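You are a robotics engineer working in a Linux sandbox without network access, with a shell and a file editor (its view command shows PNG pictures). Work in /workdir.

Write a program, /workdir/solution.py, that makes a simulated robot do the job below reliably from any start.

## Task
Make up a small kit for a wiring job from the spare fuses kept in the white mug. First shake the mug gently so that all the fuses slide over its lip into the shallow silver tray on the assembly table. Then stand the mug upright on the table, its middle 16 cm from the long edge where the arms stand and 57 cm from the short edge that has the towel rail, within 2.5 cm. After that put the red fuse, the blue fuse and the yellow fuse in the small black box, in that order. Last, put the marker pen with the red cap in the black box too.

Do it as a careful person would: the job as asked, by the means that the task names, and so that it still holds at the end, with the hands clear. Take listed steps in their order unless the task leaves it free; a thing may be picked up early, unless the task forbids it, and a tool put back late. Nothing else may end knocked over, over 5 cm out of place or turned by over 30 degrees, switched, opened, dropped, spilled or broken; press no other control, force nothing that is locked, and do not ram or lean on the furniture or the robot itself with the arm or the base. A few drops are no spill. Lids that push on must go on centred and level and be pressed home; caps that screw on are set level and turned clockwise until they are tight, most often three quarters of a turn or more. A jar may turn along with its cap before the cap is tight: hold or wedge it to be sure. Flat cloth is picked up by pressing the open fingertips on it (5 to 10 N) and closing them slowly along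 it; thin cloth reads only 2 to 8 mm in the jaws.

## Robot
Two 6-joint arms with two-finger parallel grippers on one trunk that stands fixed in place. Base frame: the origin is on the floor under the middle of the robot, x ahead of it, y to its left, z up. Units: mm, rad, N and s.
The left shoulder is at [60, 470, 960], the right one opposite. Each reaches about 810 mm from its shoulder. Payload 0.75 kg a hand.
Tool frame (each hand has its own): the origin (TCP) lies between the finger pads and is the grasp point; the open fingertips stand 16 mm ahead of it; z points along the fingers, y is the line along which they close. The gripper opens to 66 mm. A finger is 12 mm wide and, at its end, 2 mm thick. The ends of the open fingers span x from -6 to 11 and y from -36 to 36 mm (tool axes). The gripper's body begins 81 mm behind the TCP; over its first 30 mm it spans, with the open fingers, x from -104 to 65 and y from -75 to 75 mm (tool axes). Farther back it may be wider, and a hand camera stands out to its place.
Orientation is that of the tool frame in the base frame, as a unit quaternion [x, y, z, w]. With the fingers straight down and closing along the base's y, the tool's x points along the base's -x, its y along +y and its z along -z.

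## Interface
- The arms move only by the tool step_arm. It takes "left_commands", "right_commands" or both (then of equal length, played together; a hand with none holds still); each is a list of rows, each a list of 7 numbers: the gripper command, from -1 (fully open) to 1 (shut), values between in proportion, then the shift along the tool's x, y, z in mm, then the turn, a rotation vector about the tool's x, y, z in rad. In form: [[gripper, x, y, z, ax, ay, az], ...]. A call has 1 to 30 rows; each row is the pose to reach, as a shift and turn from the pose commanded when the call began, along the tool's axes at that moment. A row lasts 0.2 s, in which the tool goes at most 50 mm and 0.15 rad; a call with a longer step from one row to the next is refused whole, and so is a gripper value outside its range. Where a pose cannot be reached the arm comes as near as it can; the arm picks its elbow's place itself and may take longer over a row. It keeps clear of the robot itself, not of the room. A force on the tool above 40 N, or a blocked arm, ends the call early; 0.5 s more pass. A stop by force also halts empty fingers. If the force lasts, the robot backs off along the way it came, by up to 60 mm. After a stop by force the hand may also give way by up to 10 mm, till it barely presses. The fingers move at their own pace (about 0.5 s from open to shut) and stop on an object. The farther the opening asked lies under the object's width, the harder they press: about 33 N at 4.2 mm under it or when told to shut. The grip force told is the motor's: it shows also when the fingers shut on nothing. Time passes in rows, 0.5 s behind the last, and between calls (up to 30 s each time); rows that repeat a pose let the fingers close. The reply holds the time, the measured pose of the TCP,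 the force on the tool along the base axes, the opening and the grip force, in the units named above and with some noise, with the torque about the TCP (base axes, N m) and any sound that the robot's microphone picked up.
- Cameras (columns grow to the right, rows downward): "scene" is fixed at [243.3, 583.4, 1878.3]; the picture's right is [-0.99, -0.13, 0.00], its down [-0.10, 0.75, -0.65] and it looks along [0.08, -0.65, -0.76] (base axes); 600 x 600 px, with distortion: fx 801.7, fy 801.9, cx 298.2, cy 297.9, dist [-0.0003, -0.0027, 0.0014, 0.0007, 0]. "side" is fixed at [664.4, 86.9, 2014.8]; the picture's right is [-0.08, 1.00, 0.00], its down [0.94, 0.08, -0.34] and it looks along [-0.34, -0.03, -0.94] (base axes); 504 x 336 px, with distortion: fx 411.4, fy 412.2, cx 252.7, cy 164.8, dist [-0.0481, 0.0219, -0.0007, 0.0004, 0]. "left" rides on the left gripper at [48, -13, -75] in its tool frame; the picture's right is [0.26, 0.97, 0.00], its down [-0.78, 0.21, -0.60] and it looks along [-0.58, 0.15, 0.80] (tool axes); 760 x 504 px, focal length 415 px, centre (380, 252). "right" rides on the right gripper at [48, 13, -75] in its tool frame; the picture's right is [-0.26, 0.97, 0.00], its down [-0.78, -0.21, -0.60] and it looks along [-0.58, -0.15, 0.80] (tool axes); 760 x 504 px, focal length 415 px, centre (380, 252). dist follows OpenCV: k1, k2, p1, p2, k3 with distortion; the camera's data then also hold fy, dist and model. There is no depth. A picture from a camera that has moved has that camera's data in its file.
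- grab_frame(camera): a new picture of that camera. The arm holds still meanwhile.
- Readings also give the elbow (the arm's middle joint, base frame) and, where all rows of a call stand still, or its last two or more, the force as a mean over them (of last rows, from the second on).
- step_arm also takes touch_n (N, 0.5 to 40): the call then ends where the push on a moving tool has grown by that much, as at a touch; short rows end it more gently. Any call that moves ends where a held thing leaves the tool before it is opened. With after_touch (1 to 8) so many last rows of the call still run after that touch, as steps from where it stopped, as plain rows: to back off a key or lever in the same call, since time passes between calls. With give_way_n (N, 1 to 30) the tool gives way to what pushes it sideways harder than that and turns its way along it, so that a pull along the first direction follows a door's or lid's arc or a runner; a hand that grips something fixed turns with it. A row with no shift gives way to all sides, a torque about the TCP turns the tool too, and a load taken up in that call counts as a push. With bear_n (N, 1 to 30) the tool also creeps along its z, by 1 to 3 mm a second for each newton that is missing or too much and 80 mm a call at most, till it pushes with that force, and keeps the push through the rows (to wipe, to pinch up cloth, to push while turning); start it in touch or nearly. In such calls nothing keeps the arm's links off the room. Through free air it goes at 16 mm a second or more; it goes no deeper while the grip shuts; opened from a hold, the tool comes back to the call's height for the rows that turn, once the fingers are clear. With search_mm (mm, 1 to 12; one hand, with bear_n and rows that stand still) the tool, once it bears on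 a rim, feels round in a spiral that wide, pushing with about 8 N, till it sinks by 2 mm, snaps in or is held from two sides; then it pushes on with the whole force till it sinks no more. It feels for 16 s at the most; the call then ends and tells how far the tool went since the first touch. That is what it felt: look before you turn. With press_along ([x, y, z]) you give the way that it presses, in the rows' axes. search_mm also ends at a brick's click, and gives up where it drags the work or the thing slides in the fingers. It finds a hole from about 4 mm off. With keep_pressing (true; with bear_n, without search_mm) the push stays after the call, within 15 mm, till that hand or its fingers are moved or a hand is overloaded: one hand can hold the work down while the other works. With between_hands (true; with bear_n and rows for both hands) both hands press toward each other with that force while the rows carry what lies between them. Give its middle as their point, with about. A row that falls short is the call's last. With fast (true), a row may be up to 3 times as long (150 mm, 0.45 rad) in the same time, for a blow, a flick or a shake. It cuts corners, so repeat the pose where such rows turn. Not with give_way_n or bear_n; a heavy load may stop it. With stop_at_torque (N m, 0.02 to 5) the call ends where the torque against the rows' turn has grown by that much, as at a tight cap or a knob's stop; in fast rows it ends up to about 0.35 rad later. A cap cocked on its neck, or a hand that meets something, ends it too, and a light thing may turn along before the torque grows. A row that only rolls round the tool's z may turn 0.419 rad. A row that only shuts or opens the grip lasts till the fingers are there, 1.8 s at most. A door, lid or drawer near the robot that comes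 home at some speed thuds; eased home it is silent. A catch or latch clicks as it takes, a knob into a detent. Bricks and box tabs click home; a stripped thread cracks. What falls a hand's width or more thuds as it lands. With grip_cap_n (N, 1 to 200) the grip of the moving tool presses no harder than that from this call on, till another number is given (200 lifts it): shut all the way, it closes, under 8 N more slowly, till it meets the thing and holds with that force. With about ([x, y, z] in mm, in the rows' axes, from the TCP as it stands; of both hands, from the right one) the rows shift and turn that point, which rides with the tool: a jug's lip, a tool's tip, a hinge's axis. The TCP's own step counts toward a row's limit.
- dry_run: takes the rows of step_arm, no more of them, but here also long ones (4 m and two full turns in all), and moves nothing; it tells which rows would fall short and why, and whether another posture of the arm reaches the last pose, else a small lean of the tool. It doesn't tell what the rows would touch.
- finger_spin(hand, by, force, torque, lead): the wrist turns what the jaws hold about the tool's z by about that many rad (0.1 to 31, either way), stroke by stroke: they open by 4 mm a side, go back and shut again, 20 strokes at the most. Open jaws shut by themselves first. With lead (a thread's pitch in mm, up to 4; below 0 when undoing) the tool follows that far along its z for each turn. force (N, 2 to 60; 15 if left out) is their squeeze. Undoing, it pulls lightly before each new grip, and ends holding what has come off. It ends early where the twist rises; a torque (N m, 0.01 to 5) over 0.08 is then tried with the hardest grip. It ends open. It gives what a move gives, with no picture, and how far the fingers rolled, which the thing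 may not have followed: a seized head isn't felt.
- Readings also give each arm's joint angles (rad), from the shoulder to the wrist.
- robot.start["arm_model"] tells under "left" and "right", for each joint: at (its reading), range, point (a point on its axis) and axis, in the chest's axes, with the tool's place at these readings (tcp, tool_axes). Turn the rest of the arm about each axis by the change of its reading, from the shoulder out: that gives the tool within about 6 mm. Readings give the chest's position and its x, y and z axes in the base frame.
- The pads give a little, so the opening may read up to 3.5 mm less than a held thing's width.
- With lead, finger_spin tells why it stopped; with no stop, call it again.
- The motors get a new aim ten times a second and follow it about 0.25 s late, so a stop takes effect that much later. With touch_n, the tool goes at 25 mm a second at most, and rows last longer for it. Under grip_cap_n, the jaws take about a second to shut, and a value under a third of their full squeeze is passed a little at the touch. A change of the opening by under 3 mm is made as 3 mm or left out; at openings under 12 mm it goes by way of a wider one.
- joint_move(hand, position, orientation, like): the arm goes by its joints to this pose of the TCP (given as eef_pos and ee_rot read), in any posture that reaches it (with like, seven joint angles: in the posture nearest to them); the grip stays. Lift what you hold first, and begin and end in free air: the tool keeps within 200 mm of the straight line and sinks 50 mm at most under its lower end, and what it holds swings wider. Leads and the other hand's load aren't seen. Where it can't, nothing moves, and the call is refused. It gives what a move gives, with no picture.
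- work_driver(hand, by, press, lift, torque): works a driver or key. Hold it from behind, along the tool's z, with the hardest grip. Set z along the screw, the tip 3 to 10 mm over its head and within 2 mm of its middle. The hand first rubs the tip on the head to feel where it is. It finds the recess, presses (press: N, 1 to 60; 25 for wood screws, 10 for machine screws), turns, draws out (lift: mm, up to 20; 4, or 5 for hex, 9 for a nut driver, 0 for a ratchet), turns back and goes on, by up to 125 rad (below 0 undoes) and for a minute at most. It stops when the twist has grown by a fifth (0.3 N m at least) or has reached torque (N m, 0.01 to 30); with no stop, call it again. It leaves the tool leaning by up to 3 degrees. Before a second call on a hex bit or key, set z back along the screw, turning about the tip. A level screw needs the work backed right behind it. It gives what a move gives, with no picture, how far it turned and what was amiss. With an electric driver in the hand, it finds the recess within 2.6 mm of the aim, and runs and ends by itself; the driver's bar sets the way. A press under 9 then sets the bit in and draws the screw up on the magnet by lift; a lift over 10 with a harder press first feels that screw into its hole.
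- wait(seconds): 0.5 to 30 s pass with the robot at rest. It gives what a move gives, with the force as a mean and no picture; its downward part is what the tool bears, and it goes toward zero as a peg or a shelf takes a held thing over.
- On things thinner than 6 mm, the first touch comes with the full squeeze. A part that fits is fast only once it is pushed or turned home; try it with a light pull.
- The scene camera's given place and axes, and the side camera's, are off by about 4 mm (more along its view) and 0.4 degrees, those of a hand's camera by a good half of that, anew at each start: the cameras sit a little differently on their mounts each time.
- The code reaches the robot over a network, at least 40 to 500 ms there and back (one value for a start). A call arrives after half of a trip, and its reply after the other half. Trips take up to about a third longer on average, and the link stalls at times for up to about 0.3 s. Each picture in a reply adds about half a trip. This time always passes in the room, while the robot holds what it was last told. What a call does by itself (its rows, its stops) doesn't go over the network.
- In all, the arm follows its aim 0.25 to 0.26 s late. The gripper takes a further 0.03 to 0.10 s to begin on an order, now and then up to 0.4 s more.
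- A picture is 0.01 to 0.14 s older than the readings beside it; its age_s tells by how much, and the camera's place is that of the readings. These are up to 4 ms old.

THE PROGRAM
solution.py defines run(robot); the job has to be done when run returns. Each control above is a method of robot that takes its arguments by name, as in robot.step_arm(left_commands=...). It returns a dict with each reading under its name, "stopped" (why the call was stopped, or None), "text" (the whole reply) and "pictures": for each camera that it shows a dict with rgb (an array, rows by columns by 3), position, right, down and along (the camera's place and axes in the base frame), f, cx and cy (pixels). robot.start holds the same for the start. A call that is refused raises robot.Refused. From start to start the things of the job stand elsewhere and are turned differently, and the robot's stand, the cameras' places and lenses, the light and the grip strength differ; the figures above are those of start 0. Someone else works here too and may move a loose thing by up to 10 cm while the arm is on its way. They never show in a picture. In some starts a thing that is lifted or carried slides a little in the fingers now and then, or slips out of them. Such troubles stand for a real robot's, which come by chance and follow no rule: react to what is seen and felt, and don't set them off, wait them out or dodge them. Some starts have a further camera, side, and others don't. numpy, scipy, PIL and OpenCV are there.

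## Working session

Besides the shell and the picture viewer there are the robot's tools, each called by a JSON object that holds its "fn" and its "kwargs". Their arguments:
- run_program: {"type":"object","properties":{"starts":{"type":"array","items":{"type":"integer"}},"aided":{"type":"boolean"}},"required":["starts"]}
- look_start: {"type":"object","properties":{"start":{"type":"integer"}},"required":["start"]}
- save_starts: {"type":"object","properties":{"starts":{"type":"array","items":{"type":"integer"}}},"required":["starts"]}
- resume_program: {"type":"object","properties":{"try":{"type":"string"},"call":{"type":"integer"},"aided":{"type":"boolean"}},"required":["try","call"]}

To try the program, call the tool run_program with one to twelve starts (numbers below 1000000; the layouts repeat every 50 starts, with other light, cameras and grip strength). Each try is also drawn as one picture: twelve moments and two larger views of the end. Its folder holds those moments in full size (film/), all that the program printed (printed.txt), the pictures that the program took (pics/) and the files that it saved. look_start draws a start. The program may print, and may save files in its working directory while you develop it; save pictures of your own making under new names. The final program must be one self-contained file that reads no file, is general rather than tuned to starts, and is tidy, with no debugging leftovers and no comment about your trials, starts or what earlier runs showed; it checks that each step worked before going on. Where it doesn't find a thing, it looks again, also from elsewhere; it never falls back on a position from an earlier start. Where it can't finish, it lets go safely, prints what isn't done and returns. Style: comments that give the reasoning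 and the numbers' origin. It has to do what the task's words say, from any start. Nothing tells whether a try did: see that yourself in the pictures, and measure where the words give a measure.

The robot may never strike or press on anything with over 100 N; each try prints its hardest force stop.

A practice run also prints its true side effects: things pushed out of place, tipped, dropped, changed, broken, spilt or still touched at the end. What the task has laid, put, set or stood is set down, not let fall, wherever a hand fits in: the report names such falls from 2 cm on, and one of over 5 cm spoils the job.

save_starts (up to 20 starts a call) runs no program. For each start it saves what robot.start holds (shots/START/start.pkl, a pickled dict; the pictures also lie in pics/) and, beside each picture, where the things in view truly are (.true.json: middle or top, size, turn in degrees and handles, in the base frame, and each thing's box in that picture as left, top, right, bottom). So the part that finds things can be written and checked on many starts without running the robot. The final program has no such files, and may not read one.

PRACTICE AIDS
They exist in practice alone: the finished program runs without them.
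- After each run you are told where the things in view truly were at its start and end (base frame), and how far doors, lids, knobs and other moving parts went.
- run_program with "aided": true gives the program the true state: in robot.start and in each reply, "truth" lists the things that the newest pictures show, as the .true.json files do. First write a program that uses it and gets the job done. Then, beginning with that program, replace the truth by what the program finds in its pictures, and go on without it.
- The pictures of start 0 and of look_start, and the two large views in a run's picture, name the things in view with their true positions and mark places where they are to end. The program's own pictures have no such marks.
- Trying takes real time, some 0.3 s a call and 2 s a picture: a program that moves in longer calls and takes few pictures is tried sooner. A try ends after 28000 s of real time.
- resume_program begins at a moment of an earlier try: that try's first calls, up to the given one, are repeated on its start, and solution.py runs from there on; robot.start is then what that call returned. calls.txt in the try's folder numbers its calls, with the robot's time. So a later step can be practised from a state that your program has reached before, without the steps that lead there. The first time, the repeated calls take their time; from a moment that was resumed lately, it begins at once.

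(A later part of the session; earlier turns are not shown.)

```bash
cd /workdir && sed -n 330,606p src/60_job.py
```

```text
        pose = pose_of("tray", self.things["tray"])
        before, now = (one.quality(SHAPES["tray"], *pose, 1.5)[0] for one in (first, view))
        return before - now < 0.22    # halfway from a true fit down to a chance one

    def pour(self):
        """Shakes the mug out over the tray, as long as that is seen to stay put, and sets it down."""
        for arm in self.arms:
            if arm.held == "mug":
                self.set_mug_down(arm)
            elif arm.held:
                self.put(arm, "tray")
        if "shaken" in self.tried:
            self.park(self.left)
            lying = self.fuses_in("tray")
            missing, twice = [name for name in FUSES if name not in lying], self.tried.count("shaken") > 1
            # After a second shaking, one that doesn't show either lies under another or has bounced out.
            if not missing or (twice and self.topmost(lying)):
                return True
            if twice:
                self.fetch_fuse(missing[0])
                return False
        shift, first = self.mug_shift(), self.fixed_view("scene")
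        arm = self.take_mug(shift, to_pour=True)
        stances, _ = self.planner(arm).pour(self.stances[-1], self.things["tray"])
        self.swing_mug(arm, stances[0], 12)
        for stance in stances[1:]:
            if self.tried.count("alarm") < 3 and not self.tray_stays(arm, first):    # three in a row are false
                self.tried.append("alarm")
                raise Setback("the tray seems to have been moved")
            self.swing_mug(arm, stance, 4, wobble=6 * flat(stance[2]))
        self.tried.append("shaken")
        return False

    def stand_mug(self, within):
        """Checks that the mug stands within so many mm of its place, and stands it there if not.

        A miss under 25 mm comes from how the mug hangs in the fingers and tends to recur, so the next
        go aims past by half of it. Each go is also a risk, and has to be worth more than the last.
        """
        for arm in self.arms:
            if arm.held:
                self.set_mug_down(arm)
        shift = self.mug_shift()
        if length(self.mug_spot - self.things["mug"].place) < min(within + 2 * len(self.tried), 21):
            return True
        self.tried.append(shift * (length(shift) < 25))
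        self.take_mug(shift + np.sum(self.tried, axis=0) / 2)
        return False

    # The box

    def take(self, arm, name, plan):
        """Lifts a fuse or the pen."""
        depth = -1.5 if self.topmost([name]) else 2    # deeper, the fingertips would pinch a fuse under it too
        place, axes = self.steer(arm, name, plan, (70, 30))
        if arm.press(place - depth * UP, axes) > 9:
            raise Setback(f"a finger landed beside the {name} on something else")
        arm.set_opening(0, force=25 if name == "pen" else 15, rows=6)
        # The pads give by up to 3.5 mm. With a wall or a second fuse in them, the width is none of the thing's own.
        if not any(-3.6 < arm.width - width < 2 for width in WIDTHS[name]) or arm.width > plan.opening - 2:
            raise Setback(f"the fingers didn't close on the {name} alone")
        arm.take_on(name, *pose_of(name, self.things[name]))
        arm.withdraw()
        if arm.width < 3:
            raise Setback(f"the {name} slipped out")

    def put(self, arm, container):
        """Lays what the hand holds on the floor of the tray or the box."""
        name = arm.held
        if self.setbacks and self.tried[-1:] == ["put"]:
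            self.locate(arm, container)
        self.tried.append("put")
        fit = self.things[container]
        plan = self.planner(arm).drop(container, fit, self.right.shoulder if container == "tray" else fit.place)
        rim = SIZES[container][2] - FLOOR
        place, axes = self.steer(arm, container, plan, (rim + 40, rim + 14))
        # The pen may come to rest on a fuse that stands on edge, and a fuse on two flat ones.
        if arm.press(place - 4 * UP, axes) > (32 if name == "pen" else 22):
            raise Setback(f"the {name} didn't get down into the {container}")
        self.things[name], arm.held = fit_of(*arm.load_pose()), None
        self.tried.append(f"let go in the {container}")
        arm.set_opening(plan.opening)
        if container == "box" and plan.opening < 20:    # a fuse left on edge would be in the pen's way: tip it over
            arm.line(arm.place + 10 * UP, axes, 5)
            arm.line(arm.place + np.copysign(16, (fit.place - place) @ axes[:, 1]) * axes[:, 1], axes, 5)
        arm.withdraw()

    def inward(self, name):
        """A shift of a fuse by its own length toward the tray's middle."""
        return 30 * flat(heading_of(self.things["tray"].place - self.things[name].place))

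    def draw_out(self, arm, name, plan):
        """Draws a fuse away from the walls under the shut fingertips."""
        shift = self.inward(name)
        place, axes = self.steer(arm, name, plan._replace(opening=44), (70, 35))    # shut, they would hide it
        arm.set_opening(0)
        if arm.width > 2:
            raise Setback(f"the fingers shut on something over the {name}")
        height = np.ptp(outline(name) @ self.things[name].axes[2])
        short, free = arm.press(place - FUSE_BODY[2] * UP, axes), arm.trail()
        if short > height + 9:
            raise Setback(f"the fingertips didn't get down to the {name}")
        if short > 3:    # on the tray's floor they would drag the tray along
            arm.line(arm.place - 7 * UP, axes, 4)    # that presses with some 7 N
        arm.line(arm.place + shift, axes, 4)
        arm.line(arm.place + 2 * UP, axes, 4, trail=free)
        arm.way_out = arm.place + way_back(axes, RISE, 70), axes, RISE
        arm.withdraw()

    def slide_tray(self, plan, shift):
        """Slides the tray by its wall with the right hand."""
        arm = self.right
        place, axes = self.steer(arm, "tray", plan, (70, 30))
        if arm.press(place, axes) > 8:
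            raise Setback("a finger landed on the tray's rim")
        arm.set_opening(0, force=15, rows=6)
        if not 2 < arm.width < 6:
            raise Setback("the fingers missed the tray's wall")
        tray, start = self.things["tray"], arm.place
        try:
            arm.line(start + shift, arm.axes, 5)
        finally:
            shift = (arm.place - start) * (1, 1, 0)
            self.things["tray"], self.slid = tray._replace(place=tray.place + shift), self.slid + shift
            arm.way_out = arm.place + way_back(axes, plan.rise, 70), axes, plan.rise
        arm.set_opening(plan.opening)
        arm.withdraw()

    def pull_tray(self, wanted):
        """Slides the tray as nearly by `wanted` as the things round it and the table's edge allow.
        Tells whether there was anything to gain."""
        arm, tray, edge = self.right, self.things["tray"], self.things["edge"]
        self.locate(arm, "pen")
        plan, staying = self.planner(arm).wall(tray, wanted), self.planner(arm, ["tray", *FUSES]).solids
        shifts = grid(range(-100, 101, 5), range(-100, 101, 5), [0])
        cost = length(shifts - wanted) / 10 + strain(arm.joints(plan.place + shifts, plan.axes))
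        cost += 100 * ((tray.place + shifts - edge.place) @ flat(edge.heading) < 100)    # half its diagonal
        for way in (shifts / 2, shifts):
            cost += crowding(staying, outline("tray"), tray.place + way, rot(tray.heading * UP), room=8)
            cost += crowding(staying, arm.points(plan.opening), plan.place + way, plan.axes, room=3)
        shift = shifts[cost.argmin()]
        worthwhile = length(wanted - shift) < length(wanted) - 15 and plan.cost < RISKY
        if worthwhile:
            self.slide_tray(plan, shift)
        return worthwhile

    def put_tray_back(self):
        """Slides the tray back the way it came, all but 12 mm, which keeps it off the mug."""
        if length(self.slid) < 25:
            return True
        self.locate(self.right, "tray")
        shift = -self.slid * (1 - 12 / length(self.slid))
        plan = self.planner(self.right).wall(self.things["tray"], shift)
        if plan.cost > 2 * RISKY:
            raise Setback("there is no safe hold on the tray")
        self.slide_tray(plan, shift)
        return False

    def fetch_fuse(self, name, seen_in_box=False):
        """Looks for this fuse and goes at it, anew if a nearer look shows that it lies otherwise."""
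        lying = self.fuses_in("tray")
        if name not in lying:
            name = self.topmost(lying) or name
        if name not in lying and seen_in_box:    # it came along with an earlier one, so it goes in anew, in its turn
            self.tried.append("anew")
        elif name not in lying:
            self.find_lost(name)
        self.park(self.left)
        for _ in range(3):
            try:
                return self.get_at(name, lying)
            except Surprise:
                for arm in self.arms:
                    arm.withdraw()
        raise Setback(f"can't make out how the {name} lies")

    def get_at(self, name, lying):
        """Takes this fuse; or, if it lies badly, does what makes it easiest to take next time.

        Each detour is priced by the handling that it adds: 4 to lay a neighbour aside, 6 for the left
        hand to pass a fuse on by way of the tray, and 9 to draw it clear, which is the least sure.
        """
        fit, ways = self.things[name], []
        offsets = {other: self.things[other].place - fit.place for other in lying if other != name}
        covered = sum(offset[2] > 3 and length(offset[:2]) < 25 for offset in offsets.values())
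        nearer = (self.right.shoulder - fit.place) * (1, 1, 0)
        for arm, detour in ((self.right, 0), (self.left, 6)):
            plan = self.grasp(arm, name)
            ways.append(Way(plan.cost + detour + 10 * covered, self.take, arm, name, plan))
            if name not in lying or (ways[0].cost < 6 and not self.tried):
                continue
            # From 570 mm on the hand has to lean, and by 660 mm so far that the walls are mostly in its way.
            too_far = length(nearer) > (660 if plan.cost < RISKY else 570)
            if arm is self.right and too_far and self.pull_tray(100 * nearer / length(nearer)):
                return
            for other in (other for other, offset in offsets.items() if length(offset) < 60):
                plan, then = self.grasp(arm, other), self.grasp(self.right, name, [other])
                ways.append(Way(plan.cost + then.cost + detour + 4, self.take, arm, other, plan))
            plan = self.planner(arm, [name]).fingertip(fit, self.inward(name))
            ways.append(Way(plan.cost + detour + 9, self.draw_out, arm, name, plan))

        def price(way):
            """A knock is worse than a detour, and what has been tried in vain is less promising."""
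            return way.cost + max(way.plan.cost - RISKY, 0) + 4 * self.tried.count((way.action, way.arm, way.name))

        best = min((way for way in ways if way.plan.cost < 2 * RISKY), key=price, default=None)
        if not best:
            raise Setback(f"there is no safe way to get at the {name}")
        self.tried.append((best.action, best.arm, best.name))
        self.park(*(arm for arm in self.arms if arm is not best.arm))
        best.action(best.arm, best.name, best.plan)

    def find_lost(self, name):
        """Looks for a fuse on the table: first where it was last known, then all along. Other things
        there have its colour too, so only a good fit counts."""
        last = self.things.get(name, self.things["tray"])
        for view in chain([self.view_from(self.right, last.place, 300, 20 * DEGREE)], self.sweep()):
            for other in ("pen", "box"):
                place, axes = pose_of(other, self.things[other])
                view.cover(place + outline(other) @ axes.T, 12)
            fit = find_fuse(view, name, self.room_at(self.things["edge"].place))
            if fit and fit.quality > SURE:
                self.things[name] = fit
                return
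        raise Setback(f"can't find the {name}")

    def box_up(self, name):
        """Puts a fuse or the pen in the box, or checks that it is there."""
        for arm in self.arms:
            if arm.held:
                self.put(arm, "box" if arm is self.right and arm.held == name else "tray")
                return False
        self.park(self.left)
        seen = name in self.fuses_in("box")
        if name in FUSES:
            # A glint on the rim may pass for a fuse, so one look counts only if the hand has put it there.
            if seen and ("let go in the box" in self.tried or self.tried.count("anew") > 2):
                return True
            self.fetch_fuse(name, seen)
            return False
        self.locate(self.right, name)
        box, (place, axes) = self.things["box"], pose_of(name, self.things[name])
        ends = place + np.outer((-1, 1), axes[:, 0]) * PEN_SIZE[0] / 2
        # With an end on the rim, the pen would be 9 mm higher than that.
        if gap(room_in("box", box), ends).max() < 6 and ends[:, 2].max() < box.place[2] + BOX_SIZE[2] + 2:
            return True
        self.take(self.right, name, self.grasp(self.right, name))
        return False

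    def clear_away(self):
        """Sets down whatever is still held, and takes both hands back."""
        self.recover()
        for arm in self.arms:
            if arm.held == "mug":
                self.set_mug_down(arm)
            elif arm.held:
                arm.press(np.r_[arm.place[:2], TABLE], arm.axes)
                arm.held, arm.way_out = None, (arm.place + 80 * UP, arm.axes, 0)
                arm.set_opening(arm.width + 10)
                arm.withdraw()
        self.park(*self.arms)
        return True


def run(robot):
    job = Job(robot)
    steps = [("find the table's edges and the things", job.get_bearings),
             ("shake the fuses into the tray", job.pour),
             ("stand the mug at its place", partial(job.stand_mug, 14)),
             *[(f"put the {name} in the box", partial(job.box_up, name)) for name in FUSES],
             ("put the pen in the box", partial(job.box_up, "pen")),
             ("leave the tray at its place", job.put_tray_back),
             ("check that the mug still stands at its place", partial(job.stand_mug, 21))]
    while steps and job.persist(steps[0][1]):
        steps.pop(0)
    job.persist(job.clear_away, goes=3)
    print("Not done: " + "; ".join(what for what, _ in steps) if steps else "All done.")
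```

```bash
cd /workdir && cat src/40_arm.py src/50_plans.py
```

```text
# ---------------------------------------------------------------------------------- the arms

UPPER_ARM, FOREARM, HAND = 305.9, 300.0, 200.0    # shoulder to elbow to wrist to TCP, from arm_model
WRIST_RADIUS = 68.0                               # with the motors round it
OPEN = 66.0
FIRM = 19.0    # an upward force that is a touch for certain: in free air friction reads as 11 N at most


class Setback(Exception):
    """A step went wrong in a way that another go may mend."""


class Surprise(Setback):
    """From near, a thing turned out to lie otherwise than was planned for."""


def strain(joints):
    """Cost of postures. The hard limits lie a little inside the joints' ranges, clear of the straight
    wrist, and clear of the straight elbow, where friction reads as a large force."""
    _, shoulder, elbow, roll, wrist, spin = np.moveaxis(joints, -1, 0)
    cost = 0
    for angle, easy, hard in ((elbow, 0.9, 0.5), (elbow, 2.2, 2.6), (shoulder, -0.4, -0.8), (shoulder, 1.15, 1.3),
                              (abs(roll), 1.6, 2.7), (wrist, 0.6, 0.3), (wrist, 2.0, 2.16), (abs(spin), 2.2, 2.95)):
        share = np.maximum((angle - easy) / (hard - easy), 0)
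        cost = cost + 3 * np.minimum(share, 1) ** 2 + 100 * (share > 1) * share
    return cost


def lead(joints, sense):
    """How far each joint's aim has to be ahead of it to drive it in this sense, as measured by moving
    the joints to and fro. The shoulder's friction and its sag both grow with the wrist's reach."""
    reach = UPPER_ARM * np.sin(joints[1]) + FOREARM * np.sin(joints[1] + joints[2])
    return (sense * [2, 0.038 * reach, 7, 3, 3, 2] - [0, 0.08 * reach, 0, 0, 0, 0]) / 1000


class Arm:
    """One arm with its gripper and camera."""

    def __init__(self, robot, side):
        self.robot, self.side = robot, side
        self.shoulder = np.add(robot.start["chest position"], [60, 470 if side == "left" else -470, 0])
        self.read(robot.start)
        self.aim, self.opening, self.force = self.at, OPEN, 200
        self.way_out = None                  # what `withdraw` needs while the fingers are among things
        self.stopped = False                 # whether the last move ended early
        self.sense = np.zeros(6)             # in which each joint was last driven
        self.held, self.grip = None, None    # the name of what is held and its pose in the tool frame
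        picture = robot.start["pictures"][side]
        self.eye = self.axes.T @ (picture["position"] - self.place)
        self.eye_axes = np.array([picture["right"], picture["down"], picture["along"]]) @ self.axes
        self.housing = self.eye + grid((-8, 0, 8), (-8, 8), (-1, -9, -17)) @ self.eye_axes    # of the camera
        self.mount_errors = []
        self.tilt = 0 * UP                   # by which the hand's readings last made standing things lean

    def read(self, reply):
        self.place = np.array(reply[self.side + "_eef_pos"], float)
        self.axes = Rotation.from_quat(reply[self.side + "_ee_rot"]).as_matrix()
        self.width, self.elbow = reply[self.side + "_width"], np.array(reply[self.side + "_elbow"], float)
        self.at, self.upthrust = self.joints(self.place, self.axes), reply[self.side + "_contact_force"][2]

    def joints(self, places, axes):
        """Waist, shoulder, elbow, forearm roll, wrist pitch and tool roll for poses, elbow up."""
        wrist = places - HAND * axes[..., 2] - self.shoulder
        cosine = (length(wrist) ** 2 - UPPER_ARM ** 2 - FOREARM ** 2) / (2 * UPPER_ARM * FOREARM)
        waist, elbow = heading_of(wrist), np.arccos(np.clip(cosine, -1, 1))
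        shoulder = (np.arctan2(length(wrist[..., :2]), wrist[..., 2])
                    - np.arctan2(FOREARM * np.sin(elbow), UPPER_ARM + FOREARM * np.cos(elbow)))
        rest = np.swapaxes(tool_axes(waist, shoulder + elbow - np.pi / 2), -1, -2) @ axes
        return np.stack([waist, shoulder, elbow, heading_of(rest[..., 2]), np.arccos(np.clip(rest[..., 2, 2], -1, 1)),
                         np.arctan2(rest[..., 2, 1], -rest[..., 2, 0])], axis=-1)

    def poses(self, joints):
        waist, shoulder, elbow, roll, wrist, spin = np.moveaxis(joints, -1, 0)
        upper, fore = (tool_axes(waist, angle - np.pi / 2) for angle in (shoulder, shoulder + elbow))
        axes = fore @ tool_axes(roll, wrist - np.pi / 2) @ rot(np.multiply.outer(spin, UP))
        return self.shoulder + UPPER_ARM * upper[..., 2] + FOREARM * fore[..., 2] + HAND * axes[..., 2], axes

    def load_points(self):
        return self.grip[0] + outline(self.held) @ self.grip[1].T if self.held else np.zeros((0, 3))

    def points(self, opening, spare=0):
        """The hand with its camera and what it holds (tool frame)."""
        return np.vstack([hand_points(opening, spare), self.housing, self.load_points()])

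    def hide_in(self, view):
        """Covers the forearm, the hand and what it holds in another camera's view."""
        hand, link = self.points(self.width), 28 * grid((-1, 1), (-1, 1), (-1, 1))
        for part in (hand[hand[:, 2] > -60], hand[hand[:, 2] < -50]):
            view.cover(self.place + part @ self.axes.T, 8)
        view.cover(np.vstack([self.elbow + link, self.place - HAND * self.axes[:, 2] + link]), 8)

    def load_pose(self):
        return self.place + self.axes @ self.grip[0], self.axes @ self.grip[1]

    def take_on(self, name, place, axes):
        """Notes that the thing at this pose now moves with the hand."""
        self.held, self.grip = name, ((place - self.place) @ self.axes, self.axes.T @ axes)

    def holding_at(self, places, axes):
        """Tool poses that bring the held thing to these poses."""
        axes = axes @ self.grip[1].T
        return places - turned(axes, self.grip[0]), axes

    def send(self, aims, wobble=0 * UP, **options):
        """Plays these joint aims as rows, every other one shifted by `wobble` either way."""
        for first in range(0, len(aims), 30):
            part = aims[first:first + 30]
            (origin, frame), (places, axes) = self.poses(self.aim), self.poses(part)
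            places[:-1] += np.outer((-1) ** np.arange(len(part) - 1), wobble)
            grip = np.full(len(part), 1 - 2 * self.opening / OPEN)
            rows = np.c_[grip, (places - origin) @ frame, rotvec(frame.T @ axes)]
            reply = self.robot.step_arm(**{self.side + "_commands": rows.tolist()}, **options)
            self.read(reply)
            self.aim = part[-1]
            # A stop leaves the aim where the arm is; so does a row that falls short, without a word.
            sagged, _ = self.poses(self.aim - lead(self.at, np.zeros(6)))
            if reply["stopped"] or length(self.place - sagged) > 60:
                self.aim, self.sense, self.stopped = self.at, np.zeros(6), True
                raise Setback(f"the {self.side} arm was stopped: {reply['stopped'] or 'out of reach'}")

    def trail(self):
        """The soft joints trail their aims; this is the part of it that `lead` doesn't explain."""
        return self.aim - self.at - lead(self.at, self.sense)

    def follow(self, path, pace, trail=None, **options):
        """Runs through joint angles at `pace` mm a row; slower where the elbow is nearly straight.
        The aims allow for the present trail, unless another is given."""
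        aims, wanted, trail = [self.aim], self.at, self.trail() if trail is None else trail
        for joints in path:
            moves = abs(joints - wanted) > 0.002    # about 1 mm at the tool
            wanted, self.sense = np.where(moves, joints, wanted), np.where(moves, np.sign(joints - wanted), self.sense)
            aims.append(wanted + lead(wanted, self.sense) + trail)
        places, axes = self.poses(np.array(aims))
        shifts, turns = length(np.diff(places, axis=0)), length(rotvec(np.swapaxes(axes[:-1], 1, 2) @ axes[1:]))
        stretches = abs(np.diff(1 / np.maximum(np.array(aims)[:, 2], 0.2)))
        needed = np.max([shifts / pace, turns / min(pace / 120, 0.13), stretches / 0.09], axis=0)    # limit: 0.15 rad
        rows = np.r_[0, np.cumsum(needed + 1e-6)]
        steps = np.linspace(0, rows[-1], int(rows[-1]) + 2)[1:]
        self.send(np.array([[np.interp(step, rows, column) for column in np.transpose(aims)]
                            for step in [*steps, steps[-1]]]), **options)

    def line(self, place, axes, pace=12.0, **options):
        """Goes straight to a pose, as far as that can be reached."""
        turn = rotvec(self.axes.T @ axes)
        shares = np.linspace(0, 1, int(max(length(place - self.place) / 3, length(turn) / 0.03)) + 2)[1:, None]
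        path = self.joints(self.place + shares * (place - self.place), self.axes @ rot(shares * turn))
        if path[:, 2].min() < min(0.3, self.at[2] - 0.05):
            raise Setback(f"the {self.side} arm can't reach that far")
        self.follow(path, pace, **options)

    def press(self, place, axes, back=UP):
        """Advances to a pose from the direction `back` until something is in the way, eases off
        there, and returns how far short it stayed.

        The force reading is mostly friction, so a touch is told by the tool staying behind. The arm
        gives by 1 to 2 N a mm, and stages of 7 mm keep a touch light.
        """
        distance, free = (self.place - place) @ back, self.trail()
        for left in np.linspace(distance, 0, int(abs(distance) / 7) + 2)[1:]:
            self.line(place + left * back, axes, 4)
            behind = (self.place - place) @ back - left
            easy = behind < 1.5 and self.upthrust < FIRM
            if self.upthrust > FIRM or (behind > 3.5 and not self.nudge(-back)):
                break
            if easy:
                free = self.trail()
        short, sense, clear = (self.place - place) @ back, self.sense, self.joints(self.place + 1.5 * back, self.axes)
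        if not easy:    # Backing off may overshoot by 5 mm, so the spot is then aimed at from above again.
            self.follow([clear], 4, trail=free)
            self.sense = sense
            self.send(np.tile(clear + lead(clear, sense) + free, (3, 1)))
        return short

    def nudge(self, way):
        """Moves the aim on twice by 2.5 mm, and tells whether the tool followed."""
        start = self.place
        for _ in range(2):
            self.line(self.place + 2.5 * way, self.axes, 4)
            if self.upthrust > FIRM or (self.place - start) @ way > 1.2:
                return self.upthrust <= FIRM
        return False

    def withdraw(self):
        """Goes back out the way it came in, the first part of it straight up."""
        if self.way_out:
            (place, axes, rise), self.way_out = self.way_out, None
            if min(rise, place[2] - self.place[2]) > 10:
                self.line(self.place + min(rise, place[2] - self.place[2]) * UP, self.axes, 6)
            self.line(place, axes, 8)

    def fold(self):
        """Bends a nearly straight arm. Friction reads as the largest force where shoulder and elbow
        turn against each other, so they take turns: up by the one, then in by the other."""
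        self.way_out, upright = None, self.axes
        for turns in ((-0.2, -0.005), (0.005, 0.25)):
            place, axes = self.poses(self.at + [0, *turns, 0, 0, 0])
            self.follow([self.joints(place + HAND * (upright - axes)[:, 2], upright)], 8)

    def set_opening(self, opening, force=200, rows=4):
        self.opening, self.force = min(opening, OPEN), force
        self.send(np.tile(self.aim, (rows, 1)), grip_cap_n=force)

    def look(self):
        """A new view from the hand's camera. The open fingers in it show how the camera is mounted."""
        picture = self.robot.grab_frame(camera=self.side)["pictures"][self.side]
        if self.width > 40 and not self.held and len(self.mount_errors) < 4:
            self.mount_errors.append(mount_error(picture, self.place, self.axes, self.width))
        error = max(self.mount_errors, key=lambda found: found[1], default=[0 * UP])[0]
        picture = {**picture, "position": picture["position"] - self.axes @ error}
        return View(picture, (self.place, self.axes, self.width))


# ---------------------------------------------------------------------------------- planning

# A pose of the tool, and how it is reached: along the tool's own axis, which keeps the goal in the
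# camera's view, and straight down for the last `rise` mm.
Plan = namedtuple("Plan", "cost place axes opening rise")
RISE = 20.0

# Ways to hold loose things: the line to close along, the middle of the hold, its width and its cost.
HOLDS = {**dict.fromkeys(FUSES, [((1, 0, 0), (0, 0, 0), 29, 0), ((0, 1, 0), (0, BLADE / 2, 0), 32, 0.7),
                                 ((0, 0, 1), (0, 0, 0), 16, 0)]),    # 8 mm thick, and it may lean
         "pen": [((0, 1, 0), (0, 0, 0), 18, 0)]}
WIDTHS = {**dict.fromkeys(FUSES, (29, 32, 8)), "pen": (17,)}
PAD = np.array([3.2, 0.0, 12.0])              # the middle of the last 8 mm of the pads (tool frame)


def way_back(axes, rise, distance):
    """The shift from a planned pose to where the tool is this far before it."""
    up = np.interp(distance, (0, rise, 5 * rise), (0, rise, 0))
    return up * UP - (distance - up) * axes[..., 2]


class Planner:
    """Chooses poses and paths for an arm among these solids. After a setback, `variety` adds random
    costs, so that the next go differs from the last."""

    def __init__(self, arm, solids, variety=0.0):
        self.arm, self.solids, self.variety = arm, solids, variety

    def cheapest(self, places, axes, cost, opening, rise=RISE, stops=(0, 8, 20, 45, 80), room=0.0):
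        """The best of these poses, counting the worst that is met at the stops on the way to them.
        A hand that leans on its back brings its housing down, by more if it is truly tilted."""
        points, stops = self.arm.points(opening, spare=22), [places + way_back(axes, rise, stop) for stop in stops]
        cost = cost + self.variety * RANDOM.random(len(places))
        cost = cost + np.max([strain(self.arm.joints(stop, axes)) for stop in stops], axis=0)
        best = Plan(np.inf, *[None] * 4)
        for few in np.array_split(np.argsort(cost), len(cost) // 300 + 1):
            if cost[few[0]] >= best.cost:
                break
            crowded = [crowding(self.solids, points, stop[few], axes[few], room) for stop in stops]
            total = cost[few] + np.max(crowded, axis=0)
            i = few[total.argmin()]
            best = min(best, Plan(total.min(), places[i], axes[i], opening, rise), key=lambda plan: plan.cost)
        return best

    def path_cost(self, joints, room):
        """The cost of each path in [path, step, joint]."""
        steps = joints.reshape(-1, 6)
        places, axes = self.arm.poses(steps)
        cost = strain(steps) + crowding(self.solids, self.arm.points(self.arm.width), places, axes, room)
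        cost += crowding(self.solids, -HAND * UP[None], places, axes, 25, WRIST_RADIUS)    # low when the mug is tipped
        cost = cost.reshape(joints.shape[:2])
        return cost.max(axis=1) + 3 * cost.mean(axis=1)

    def route(self, place, axes):
        """A path in joint angles to a pose, lifted from the shoulder as far as things are in the way."""
        share, rises = np.linspace(0, 1, 25)[:, None], np.array([0, 0.07, 0.15, 0.25, 0.4])
        path = self.arm.at + share ** 2 * (3 - 2 * share) * (self.arm.joints(place, axes) - self.arm.at)
        paths = path + np.multiply.outer(rises, np.sin(np.pi * share) * [0, -1, 0, 0, 0, 0])
        return paths[np.argmin(self.path_cost(paths, 15) + 4 * rises), 1:]

    def viewpoint(self, target, distance, slant):
        """A pose that shows the target over the fingertips, seen at about `slant` from the vertical."""
        ray = np.array([0, -0.2, 0.98]) @ self.arm.eye_axes
        turn, pitch, spin = grid(range(-90, 91, 15), range(30, 121, 6), range(-90, 91, 30)).T * DEGREE
        axes = tool_axes(heading_of(target - self.arm.shoulder) + turn, pitch) @ rot(np.outer(spin, UP))
        eyes = target - distance * axes @ ray
        cost = ((np.arccos(-(axes @ ray)[:, 2]) - slant) / 0.25) ** 2 + turn ** 2 + spin ** 2
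        return self.cheapest(eyes - axes @ self.arm.eye, axes, cost, OPEN, stops=[0], room=25)

    def grasp(self, name, fit):
        """Fingertips astride a fuse or the pen, as deep as its underside. A leaning tool reaches
        farther; tight jaws, a skew or a hold off the middle get past walls and neighbours."""
        (centre, frame), plans = pose_of(name, fit), []
        itself = [solid._replace(margin=3, weight=5) for solid in solids_of(name, centre, frame)]
        approach = Planner(self.arm, self.solids + itself, self.variety)
        bottom = (centre + outline(name) @ frame.T)[:, 2].min()
        for line_of_hold, middle, width, price in HOLDS[name]:
            closing, middle = frame @ line_of_hold, centre + frame @ middle
            slope = np.arcsin(closing[2])
            if abs(slope) > 50 * DEGREE:
                continue
            flip, skew, lean, slide, follow = grid((-90, 90), range(-42, 43, 7), range(-50, 51, 10), (-5, 0, 5),
                                                   (0, 1) if abs(slope) > 0.1 else [0]).T
            heading = heading_of(closing) + (flip + skew) * DEGREE
            axes = (rot(np.outer(follow * slope, flat(heading_of(closing) - np.pi / 2)))
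                    @ tool_axes(heading, (90 - lean) * DEGREE))
            places = middle + slide[:, None] * flat(heading) - axes @ PAD
            tips = (axes[:, 2] @ finger_corners(width, [0]).reshape(-1, 3).T).min(axis=1)
            places[:, 2] = max(bottom, middle[2] - abs(closing[2]) * width / 2 - 8) - tips
            cost = price + (skew / 12) ** 2 + (lean / 35) ** 2 + (slide / 7) ** 2 + ((1 - follow) * slope / 0.25) ** 2
            # Whatever else lies between the jaws would come along.
            jaws = grid((-2.5, 9), np.linspace(-1, 1, 11) * (width / 2 + 4), (8, 14))
            cost += np.maximum(crowding(self.solids, jaws, places, axes) - 5, 0)
            plans += [approach.cheapest(places, axes, cost + tight, width + 2 * clearance)
                      for clearance, tight in ((12, 0.5), (8, 0), (4, 1))]
        return min(plans, key=lambda plan: plan.cost)

    def fingertip(self, fit, shift):
        """Shut fingertips on top of a fuse, once it lies flat, where they can draw it along by `shift`."""
        turn, lean, x, y = grid(range(-90, 91, 15), range(0, 46, 5), (-7, 0, 7), (-5, 0, 5)).T
        axes = tool_axes(heading_of(fit.place - self.arm.shoulder) + turn * DEGREE, (90 - lean) * DEGREE)
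        tips = fit.place + np.c_[x, y, 0 * x] @ fit.axes.T
        tips[:, 2] = fit.place[2] + (outline("red fuse") @ fit.axes[2]).min() + FUSE_BODY[2]
        places = tips - axes @ (7, 0, 16)
        cost = (lean / 35) ** 2 + (x / 10) ** 2 + (y / 7) ** 2
        cost += 15 * ramp(lean, 38, 48)    # from 45 degrees on they slide off
        cost += crowding(self.solids, self.arm.points(0), places + shift, axes)
        cost += strain(self.arm.joints(places + shift + RISE * UP, axes))
        return self.cheapest(places, axes, cost, 0, room=3)

    def wall(self, tray, shift):
        """Fingertips astride a wall of the tray, where they can slide it by `shift`."""
        quarter, share, flip, lean = grid(range(0, 360, 90), np.linspace(-0.7, 0.7, 8), (-90, 90), range(0, 51, 10)).T
        rim = (flat(quarter * DEGREE) + share[:, None] * flat((quarter + 90) * DEGREE)) * (TRAY_SIZE - WALL) / 2
        axes = tool_axes(tray.heading + (quarter + flip) * DEGREE, (90 - lean) * DEGREE)
        places = tray.place + rim @ rot(tray.heading * UP).T + (TRAY_SIZE[2] - 12) * UP - axes @ PAD
        cost = (lean / 35) ** 2 + share ** 2 + strain(self.arm.joints(places + shift, axes))
        return self.cheapest(places, axes, cost, 22, rise=30)

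    def drop(self, name, fit, toward):
        """A pose that lays what is held on the floor of the tray or the box, rather near `toward`."""
        arm, floor = self.arm, fit.place + FLOOR * UP
        if arm.held == "pen":    # longer than the box: 42 degrees leave it 5 mm to each wall
            turn, dip = grid((-138, -42, 42, 138), range(-12, 13, 4)).T
            lying = rot(np.outer(fit.heading + turn * DEGREE, UP)) @ rot(np.outer(dip * DEGREE, [0, 1, 0]))
            places, axes = arm.holding_at(floor, lying)
            cost, floor = (dip / 5) ** 2, floor + 12 * UP    # just clear of the fuses that lie flat
        else:
            x, y, turn, lean = grid(range(-36, 37, 9), range(-36, 37, 9), range(-105, 106, 15), range(0, 61, 15)).T
            axes = tool_axes(heading_of(floor - arm.shoulder) + turn * DEGREE, (90 - lean) * DEGREE)
            spots = floor + np.c_[x, y, 0 * x] @ rot(fit.heading * UP).T
            places = spots - axes @ arm.grip[0]
            cost = 8 * (1 - (axes @ arm.grip[1])[:, 2, 2] ** 2) + length(spots - toward) / 40
            cost += 100 * (gap(room_in(name, fit), spots + 50 * UP) > -20)
        lowest = np.vstack([arm.load_points(), finger_corners(arm.width, [0]).reshape(-1, 3)])
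        places[:, 2] = floor[2] - (axes[:, 2] @ lowest.T).min(axis=1)
        cost += 0.2 * length(arm.joints(places, axes) - arm.at)
        return self.cheapest(places, axes, cost, arm.width + 8, 200, room=0 if arm.held == "pen" else 7)

    def handle(self, mug):
        """One finger through the mug's handle and one outside it, so that the lip stays free and a
        mug that slides still hangs on a finger."""
        side, pitch = grid((-90, 90), (24, 30, 38, 46)).T * DEGREE
        axes = tool_axes(mug.heading + side, pitch)
        # This height leaves the wedge of the inner finger as much room above as below: 7 mm, or 4 if steep.
        places = mug.place + 72 * flat(mug.heading) + np.outer(60 - pitch / DEGREE / 6, UP) - 2 * axes[..., 2]
        return self.cheapest(places, axes, (pitch / DEGREE - 30) ** 2 / 60, 30, rise=0)

    def pour(self, stance, tray):
        """The stances from which to shake the mug over the tray, coming from `stance`.

        The lip hangs 35 mm short of the tray's middle, since the fuses slide on by about as much,
        and goes to and fro along the tray, so that they don't land in a heap.
        """
        way, spin = grid(stance[2] / DEGREE + np.arange(-120, 121, 10), range(-30, 31, 10)).T * DEGREE
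        lips, sway = (tray.place - 35 * flat(way))[:, :2], 14 * flat(tray.heading)[:2]
        stances = np.stack([np.c_[lips + (-1) ** i * sway, way, spin, np.full(len(way), tilt)]
                            for i, tilt in enumerate(SHAKE_TILTS)], axis=1)
        path = np.concatenate([np.linspace(stance, stances[:, 0], 10, axis=1), stances[:, 1:]], axis=1)
        joints = self.arm.joints(*self.arm.holding_at(*mug_poses(path.reshape(-1, 5)))).reshape(len(way), -1, 6)
        cost = (self.path_cost(joints, 0) + 20 * (abs(np.diff(joints, axis=1)).max(axis=(1, 2)) > 0.8)
                + (spin / 0.4) ** 2 + 3 * np.sin(way - tray.heading) ** 2)
        # With this load, friction reads as the 40 N of a force stop once the elbow is at about 0.6.
        cost += 45 * (1 + self.variety) * ramp(joints[..., 2].min(axis=1), 1.2, 0.6) ** 4
        return stances[cost.argmin()], cost.min()


# The mug's wall is level at 90 degrees, and by 130 even a fuse that doesn't hop slides down it.
SHAKE_TILTS = np.array([84, 98, 106, 114, 122, 130]) * DEGREE


def mug_poses(stances):
    """Poses of the mug for stances, which are rows of: x and y of the lip's lowest point, the heading
    to pour along, the handle's turn from the top, and the tilt. The mug stays just over the tray's rim."""
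    x, y, way, spin, tilt = np.transpose(stances)
    axes = tool_axes(way, tilt - np.pi / 2)
    height = TABLE + TRAY_SIZE[2] + 13 + MUG_HEIGHT * np.maximum(np.cos(tilt), 0) + 15 * ramp(tilt, 1.6, 1.2)
    return np.c_[x, y, height] - axes @ (MUG_RADIUS, 0, MUG_HEIGHT), axes @ rot(np.outer(np.pi + spin, UP))


def upright_stance(place, heading):
    return np.r_[(place - MUG_RADIUS * flat(heading))[:2], wrap(heading - np.pi), 0, 0]
```

```bash
cd /workdir && cat dev/t_force.py; cat dev/lg.sh; cat dev/spy.py; ls runs | awk -F_ '{print $1}' | uniq -c | tail -30
```

```text
import re,glob,numpy as np,os
rows=[]
for f in sorted(glob.glob('/workdir/runs/0[2-4]*_start*/log.txt')):
    run=f.split('/')[-2]; mode=None
    for l in open(f):
        if 'swing_mug' in l: mode='mug'
        elif re.search(r'press|fuses_in|locate|steer|survey|box_up',l): mode=None
        m=re.search(r'\.(\d+) ([lr]) (\d+) \[(.*?)\] F \[(.*?)\] w (\S+) (\S+) J \[(.*?)\](.*)',l)
        if m:
            F=np.array(m[5].split(),float); J=np.array(m[8].split(),float)
            rows.append((run,mode,m[2],np.linalg.norm(F),J,'stopped' in m[9],m[1]))
import collections
for mode in ('mug',None):
    print(mode)
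    for lo in range(40,130,10):
        s=[r for r in rows if r[1]==mode and lo<=r[4][1]<lo+10]
        if s: F=np.array([r[3] for r in s]); print(lo,len(s),'median %.0f p90 %.0f max %.0f'%(np.median(F),np.percentile(F,90),F.max()),'stops',sum(r[5] for r in s))
print([ (r[0],r[1],r[2],r[4].tolist(),r[6]) for r in rows if r[5]][-25:])
per=collections.defaultdict(list)
for r in rows:
    if r[1]=='mug': per[r[0]].append((r[4][1],r[2],r[3]))
print(sorted((min(v)[0],min(v)[1],round(max(x[2] for x in v)),k) for k,v in per.items())[:40])
#!/bin/bash
# lg.sh run from to [all]
awk -v a=${2:-0} -v b=${3:-99999} '$1+0>=a && $1+0<=b' /workdir/runs/$1/log.txt | { [ -n "$4" ] && cat || grep -v -E '^ *[0-9.]+ +\.[0-9]+ (l|r|PIC)|viewpoint =|locate |settled|survey '; } | sed -E 's/ +/ /g; s/\[ /[/g' | cut -c1-${W:-200}


# ======================= DEV ONLY =======================
import pickle as _pk, time as _tm, builtins as _bi, traceback as _tb
np.set_printoptions(precision=1, suppress=True, linewidth=250)
_S = dict(T={}, depth=0, clock=0, n=0, log=[], txt=None, setbacks=[], ind=0)
def _say(*a):
    if _S['txt'] is None: _S['txt'] = open('log.txt', 'w')
    _bi.print('%6.1f' % _S['clock'], ' ' * _S['ind'], *a, file=_S['txt'], flush=True)
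def print(*a):
    _say('PRINT', *a)
    if a[0] == 'Setback:': _S['setbacks'].append('%.0f' % _S['clock'])
    else: _bi.print(*[str(x)[:50] for x in a], 'setbacks', len(_S['setbacks']))
def _truth(items):
    T = _S['T']; fs = []
    for o in items:
        n = o['name'] if o['name'] != 'parts tray' else ('tray' if o['size'][2] < 40 else 'box')
        n = 'pen' if n == 'marker pen' else n
        if n == 'fuse': fs.append(o); continue
        if n in ('tray', 'box', 'pen', 'mug') and n in T and n not in [a.held for a in _S['job'].arms] and n not in _S.get('was', ()):
            if np.abs(np.subtract(T[n]['centre'], o['centre'])).max() > 3: _say('MOVED', n, T[n]['centre'], T[n]['yaw'], '->', o['centre'], o['yaw'], o['tilt'])
        T[n] = o
    T['fuses'] = fs; _S['was'] = [a.held for a in _S['job'].arms] if 'job' in _S else []
def _true_fit(n, near=None):
    T = _S['T']
    if n == 'corner' and 'assembly table' in T:
        top = T['assembly table']['top']; return Fit(np.array([top[0] - 412, top[1] + 923, 920.]), 0.), 0
    if n in FUSES:
        if not T.get('fuses'): return None
        c = near.place + 6 * near.axes[:, 1]; o = min(T['fuses'], key=lambda o: length(o['centre'] - c))
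        return Fit(np.array(o['centre']) - 6 * near.axes[:, 1], np.radians(o['yaw'])), o['tilt']
    if n not in T: return None
    o = T[n]; a = np.radians(o['yaw']); c = np.array(o['centre'], float)
    if n == 'mug': c -= 19 * flat(a)
    return Fit(np.array([c[0], c[1], c[2] if n == 'pen' else c[2] - o['size'][2] / 2]), a), o['tilt']
class _Spy:
    def __init__(s, r): s.r = r; s.start = r.start; s.Refused = r.Refused; s.calls = 0
    def step_arm(s, **k):
        r = s.r.step_arm(**k); _S['clock'] = r['clock']; s.calls += 1
        h = 'left' if 'left_commands' in k else 'right'
        extra = [l for l in r['text'].split('\n') if not l.startswith(('left', 'right', 'chest', 'clock', 'stopped', 'truth'))]
        _say('.%d' % s.calls, h[0], len(k[h + '_commands']), np.array(r[h + '_eef_pos']), 'F', np.round(r[h + '_contact_force']), 'w', r[h + '_width'], r[h + '_grasp_force'], 'J', np.round(np.array(r[h + '_joint angles'])[[1, 3, 5]] * 100).astype(int), (r['stopped'] or '')[:60], extra or '')
        return r
    def grab_frame(s, camera):
        r = s.r.grab_frame(camera=camera); s.calls += 1
        if 'truth' in r: _truth(r['truth'])
        _say('.%d' % s.calls, 'PIC', camera)
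        return r
def _draw(view, name, fit, path):
    im = np.ascontiguousarray(view.rgb[..., ::-1]).copy()
    cs, _ = cv2.findContours(view.open, cv2.RETR_LIST, cv2.CHAIN_APPROX_SIMPLE); cv2.drawContours(im, cs, -1, (255, 0, 255), 1)
    R = fit.axes; o = fit.place if name in LOOSE else view.pivot + rot(fit.tilt) @ (fit.place - view.pivot)
    for m in SHAPES[name]:
        P = o + R @ m[:3]; t = R @ m[3:6]; c = P - view.eye
        if (R @ m[6:9]) @ c > 0 or m[10]: continue
        s = np.cross(t, c); d = length(s); s /= d; r = m[9]
        P = P + np.cross(t, s) * r * r / d + s * r * np.sqrt(max(0, 1 - r * r / d / d))
        if (P - view.eye) @ view.axes[2] < 5: continue
        a, b = (np.clip(view.pixels(np.array([P - 1.2 * t, P + 1.2 * t])) - 0.5, -3000, 3000) * 16).astype(int)
        cv2.line(im, tuple(a), tuple(b), (0, 255, 0), 1, cv2.LINE_AA, 4)
    cv2.putText(im, path + ' %s q%.2f' % (name, fit.quality), (4, 20), 0, 0.7, (0, 255, 255), 2)
    cv2.imwrite(path + '.jpg', im)
def _wrap_fit(f):
    def g(view, name, *a, **k):
        _S['depth'] += 1; t = _tm.process_time()
        try: fit = f(view, name, *a, **k)
        finally: _S['depth'] -= 1
        if _S['depth'] == 0:
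            if fit is None: _say('   ', f.__name__, name, None); return fit
            _S['n'] += 1; tf = _true_fit(name, fit)
            per = np.pi / 2 if name in FUSES else 2 * np.pi if name == 'mug' else np.pi
            err = 'ERR %s yaw %.1f ttilt %d' % (fit.place - tf[0].place, np.degrees(wrap(fit.heading - tf[0].heading, per)), tf[1]) if tf else ''
            _say('   #%d' % _S['n'], f.__name__, name, fit.place, 'h %.0f' % np.degrees(fit.heading), 'tilt', np.degrees(fit.tilt[:2]), 'q %.2f seen %.2f' % (fit.quality, fit.seen), err, '%.1fs' % (_tm.process_time() - t))
            _draw(view, name, fit, 'f%03d' % _S['n'])
            _S['log'].append(dict(n=_S['n'], f=f.__name__, name=name, png=cv2.imencode('.png', view.rgb)[1] if view is not _S.get('lastview') else None, open=np.packbits(view.open), eye=view.eye, axes=view.axes, focal=view.focal, middle=view.middle,
                                  pivot=view.pivot, on_hand=view.on_hand, fit=tuple(fit), args=[tuple(x) if isinstance(x, tuple) else x for x in a if not callable(x) and not (isinstance(x, np.ndarray) and x.size > 500)], kw={n: tuple(x) if isinstance(x, tuple) else x for n, x in k.items()}, T=dict(_S['T']),
                                  things={n: tuple(x) for n, x in _S['job'].things.items()}))
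            _S['lastview'] = view
        return fit
    return g
refine, search, find_fuse = map(_wrap_fit, (refine, search, find_fuse))
def _short(x):
    if isinstance(x, Arm): return x.side
    if isinstance(x, Plan): return 'Plan(%.1f at %s h %.0f p %.0f open %.0f)' % (x.cost, x.place, np.degrees(heading_of(x.axes[:, 1])) - 90, np.degrees(np.arcsin(np.clip(-x.axes[2, 2], -1, 1))), x.opening)
    if isinstance(x, (View, Fit)): return '_'
    if isinstance(x, (tuple, list)): return ' '.join(map(_short, x))
    if isinstance(x, np.ndarray) and x.ndim > 1: return '[]'
    if isinstance(x, (float, np.floating)): return '%.1f' % x
    return str(x)
def _wrap(cls, n, enter=True):
    f = getattr(cls, n)
    def g(s, *a, **k):
        if enter: _say(n, _short(a))
        _S['ind'] += 1
        try: r = f(s, *a, **k)
        finally: _S['ind'] -= 1
        if r is not None and n not in ('locate', 'view_from'): _say(n, '=', _short(r), ('| off %s' % (s.place - a[0])) if n == 'press' else '')
        if n == 'settle': _say('settled', s.place - a[0], '%.1f' % np.degrees(length(rotvec(s.axes.T @ a[1]))), np.round(s.trail * 1000).astype(int).tolist())
        if n == 'take_mug' or n == 'check_grip' or (n == 'swing_mug'):
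            arm = r if n == 'take_mug' else a[0]
            if arm.held: p, R = arm.load_pose(); _say('   LOAD', arm.held, p + (R @ [19, 0, 47.5] if arm.held == 'mug' else 0), 'tilt %.1f' % np.degrees(np.arccos(R[2, 2])), 'true(last pic)', {k: _S['T'].get(arm.held, {}).get(k) for k in ('centre', 'tilt', 'yaw')})
        if n == 'fuses_in': _say('   TRUE fuses', [(o['centre'], o['yaw'], o['tilt']) for o in _S['T'].get('fuses', [])])
        return r
    setattr(cls, n, g)
for _n in 'recover steer survey locate fuses_in check_grip get_bearings mug_shift take_mug swing_mug set_mug_down pour stand_mug take put draw_out fetch_fuse get_at find_lost slide_tray pull_tray put_tray_back box_up clear_away'.split(): _wrap(Job, _n)
for _n in 'grasp wall drop fingertip handle pour viewpoint'.split(): _wrap(Planner, _n, False)
for _n in 'press'.split(): _wrap(Arm, _n, False)
_wrap(Arm, 'fold'); _wrap(Job, 'mug_cost', False)
_stays = Job.tray_stays
def _stays2(s, arm, first):
    views = []; look = s.fixed_view
    s.fixed_view = lambda c: (views.append(look(c)), views[-1])[1]
    try: r = _stays(s, arm, first)
    finally: del s.fixed_view
    first = copy(first); first.open = views[0].open; fit = s.things['tray']
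    m = [v.quality(SHAPES['tray'], *pose_of('tray', fit), 1.5) for v in (first, views[0])]
    _S['n'] += 1; _draw(views[0], 'tray', fit, 'f%03d' % _S['n'])
    _say('   #%d' % _S['n'], 'tray_stays', r, 'seen %.2f drop %.2f' % (m[0][1], m[0][0] - m[1][0]), 'true mug', _S['T']['mug']['centre'], _S['T']['mug']['tilt'], 'read', arm.load_pose()[0] + arm.load_pose()[1] @ [19, 0, 47.5], 'fuses', [o['centre'] for o in _S['T']['fuses']])
    return r
Job.tray_stays = _stays2
_init = Job.__init__
def _init2(s, robot): _init(s, robot); _S['job'] = s
Job.__init__ = _init2
_run = run
def run(robot):
    if 'truth' in robot.start: _truth(robot.start['truth'])
    t = _tm.process_time()
    try: _run(_Spy(robot))
    except Exception: _say(_tb.format_exc()); _bi.print(_tb.format_exc()[-400:])
    finally:
        _pk.dump(_S['log'], open('fits.pkl', 'wb'))
        m, c = _true_fit('mug'), _true_fit('corner')
        out = [o['centre'] for o in _S['T'].get('fuses', []) if 'box' in _S['T'] and length(np.subtract(o['centre'], _S['T']['box']['centre'])[:2]) > 80]
        if m and c: print('RESULT mug axis', (m[0].place - c[0].place - [160, -570, 0])[:2], 'cpu %.0f' % (_tm.process_time() - t), 'FUSES OUTSIDE' if out else '', out or '')
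      6 015
      2 016
      8 017
     12 018
     12 019
      1 020
      1 021
      1 022
      1 023
      1 024
      1 025
     12 026
     12 027
     12 028
      1 029
     12 030
     12 031
     12 032
     12 033
     12 034
     12 035
      1 036
     12 037
      1 038
     12 039
      1 040
      1 041
      1 042
      1 043
     12 044
```

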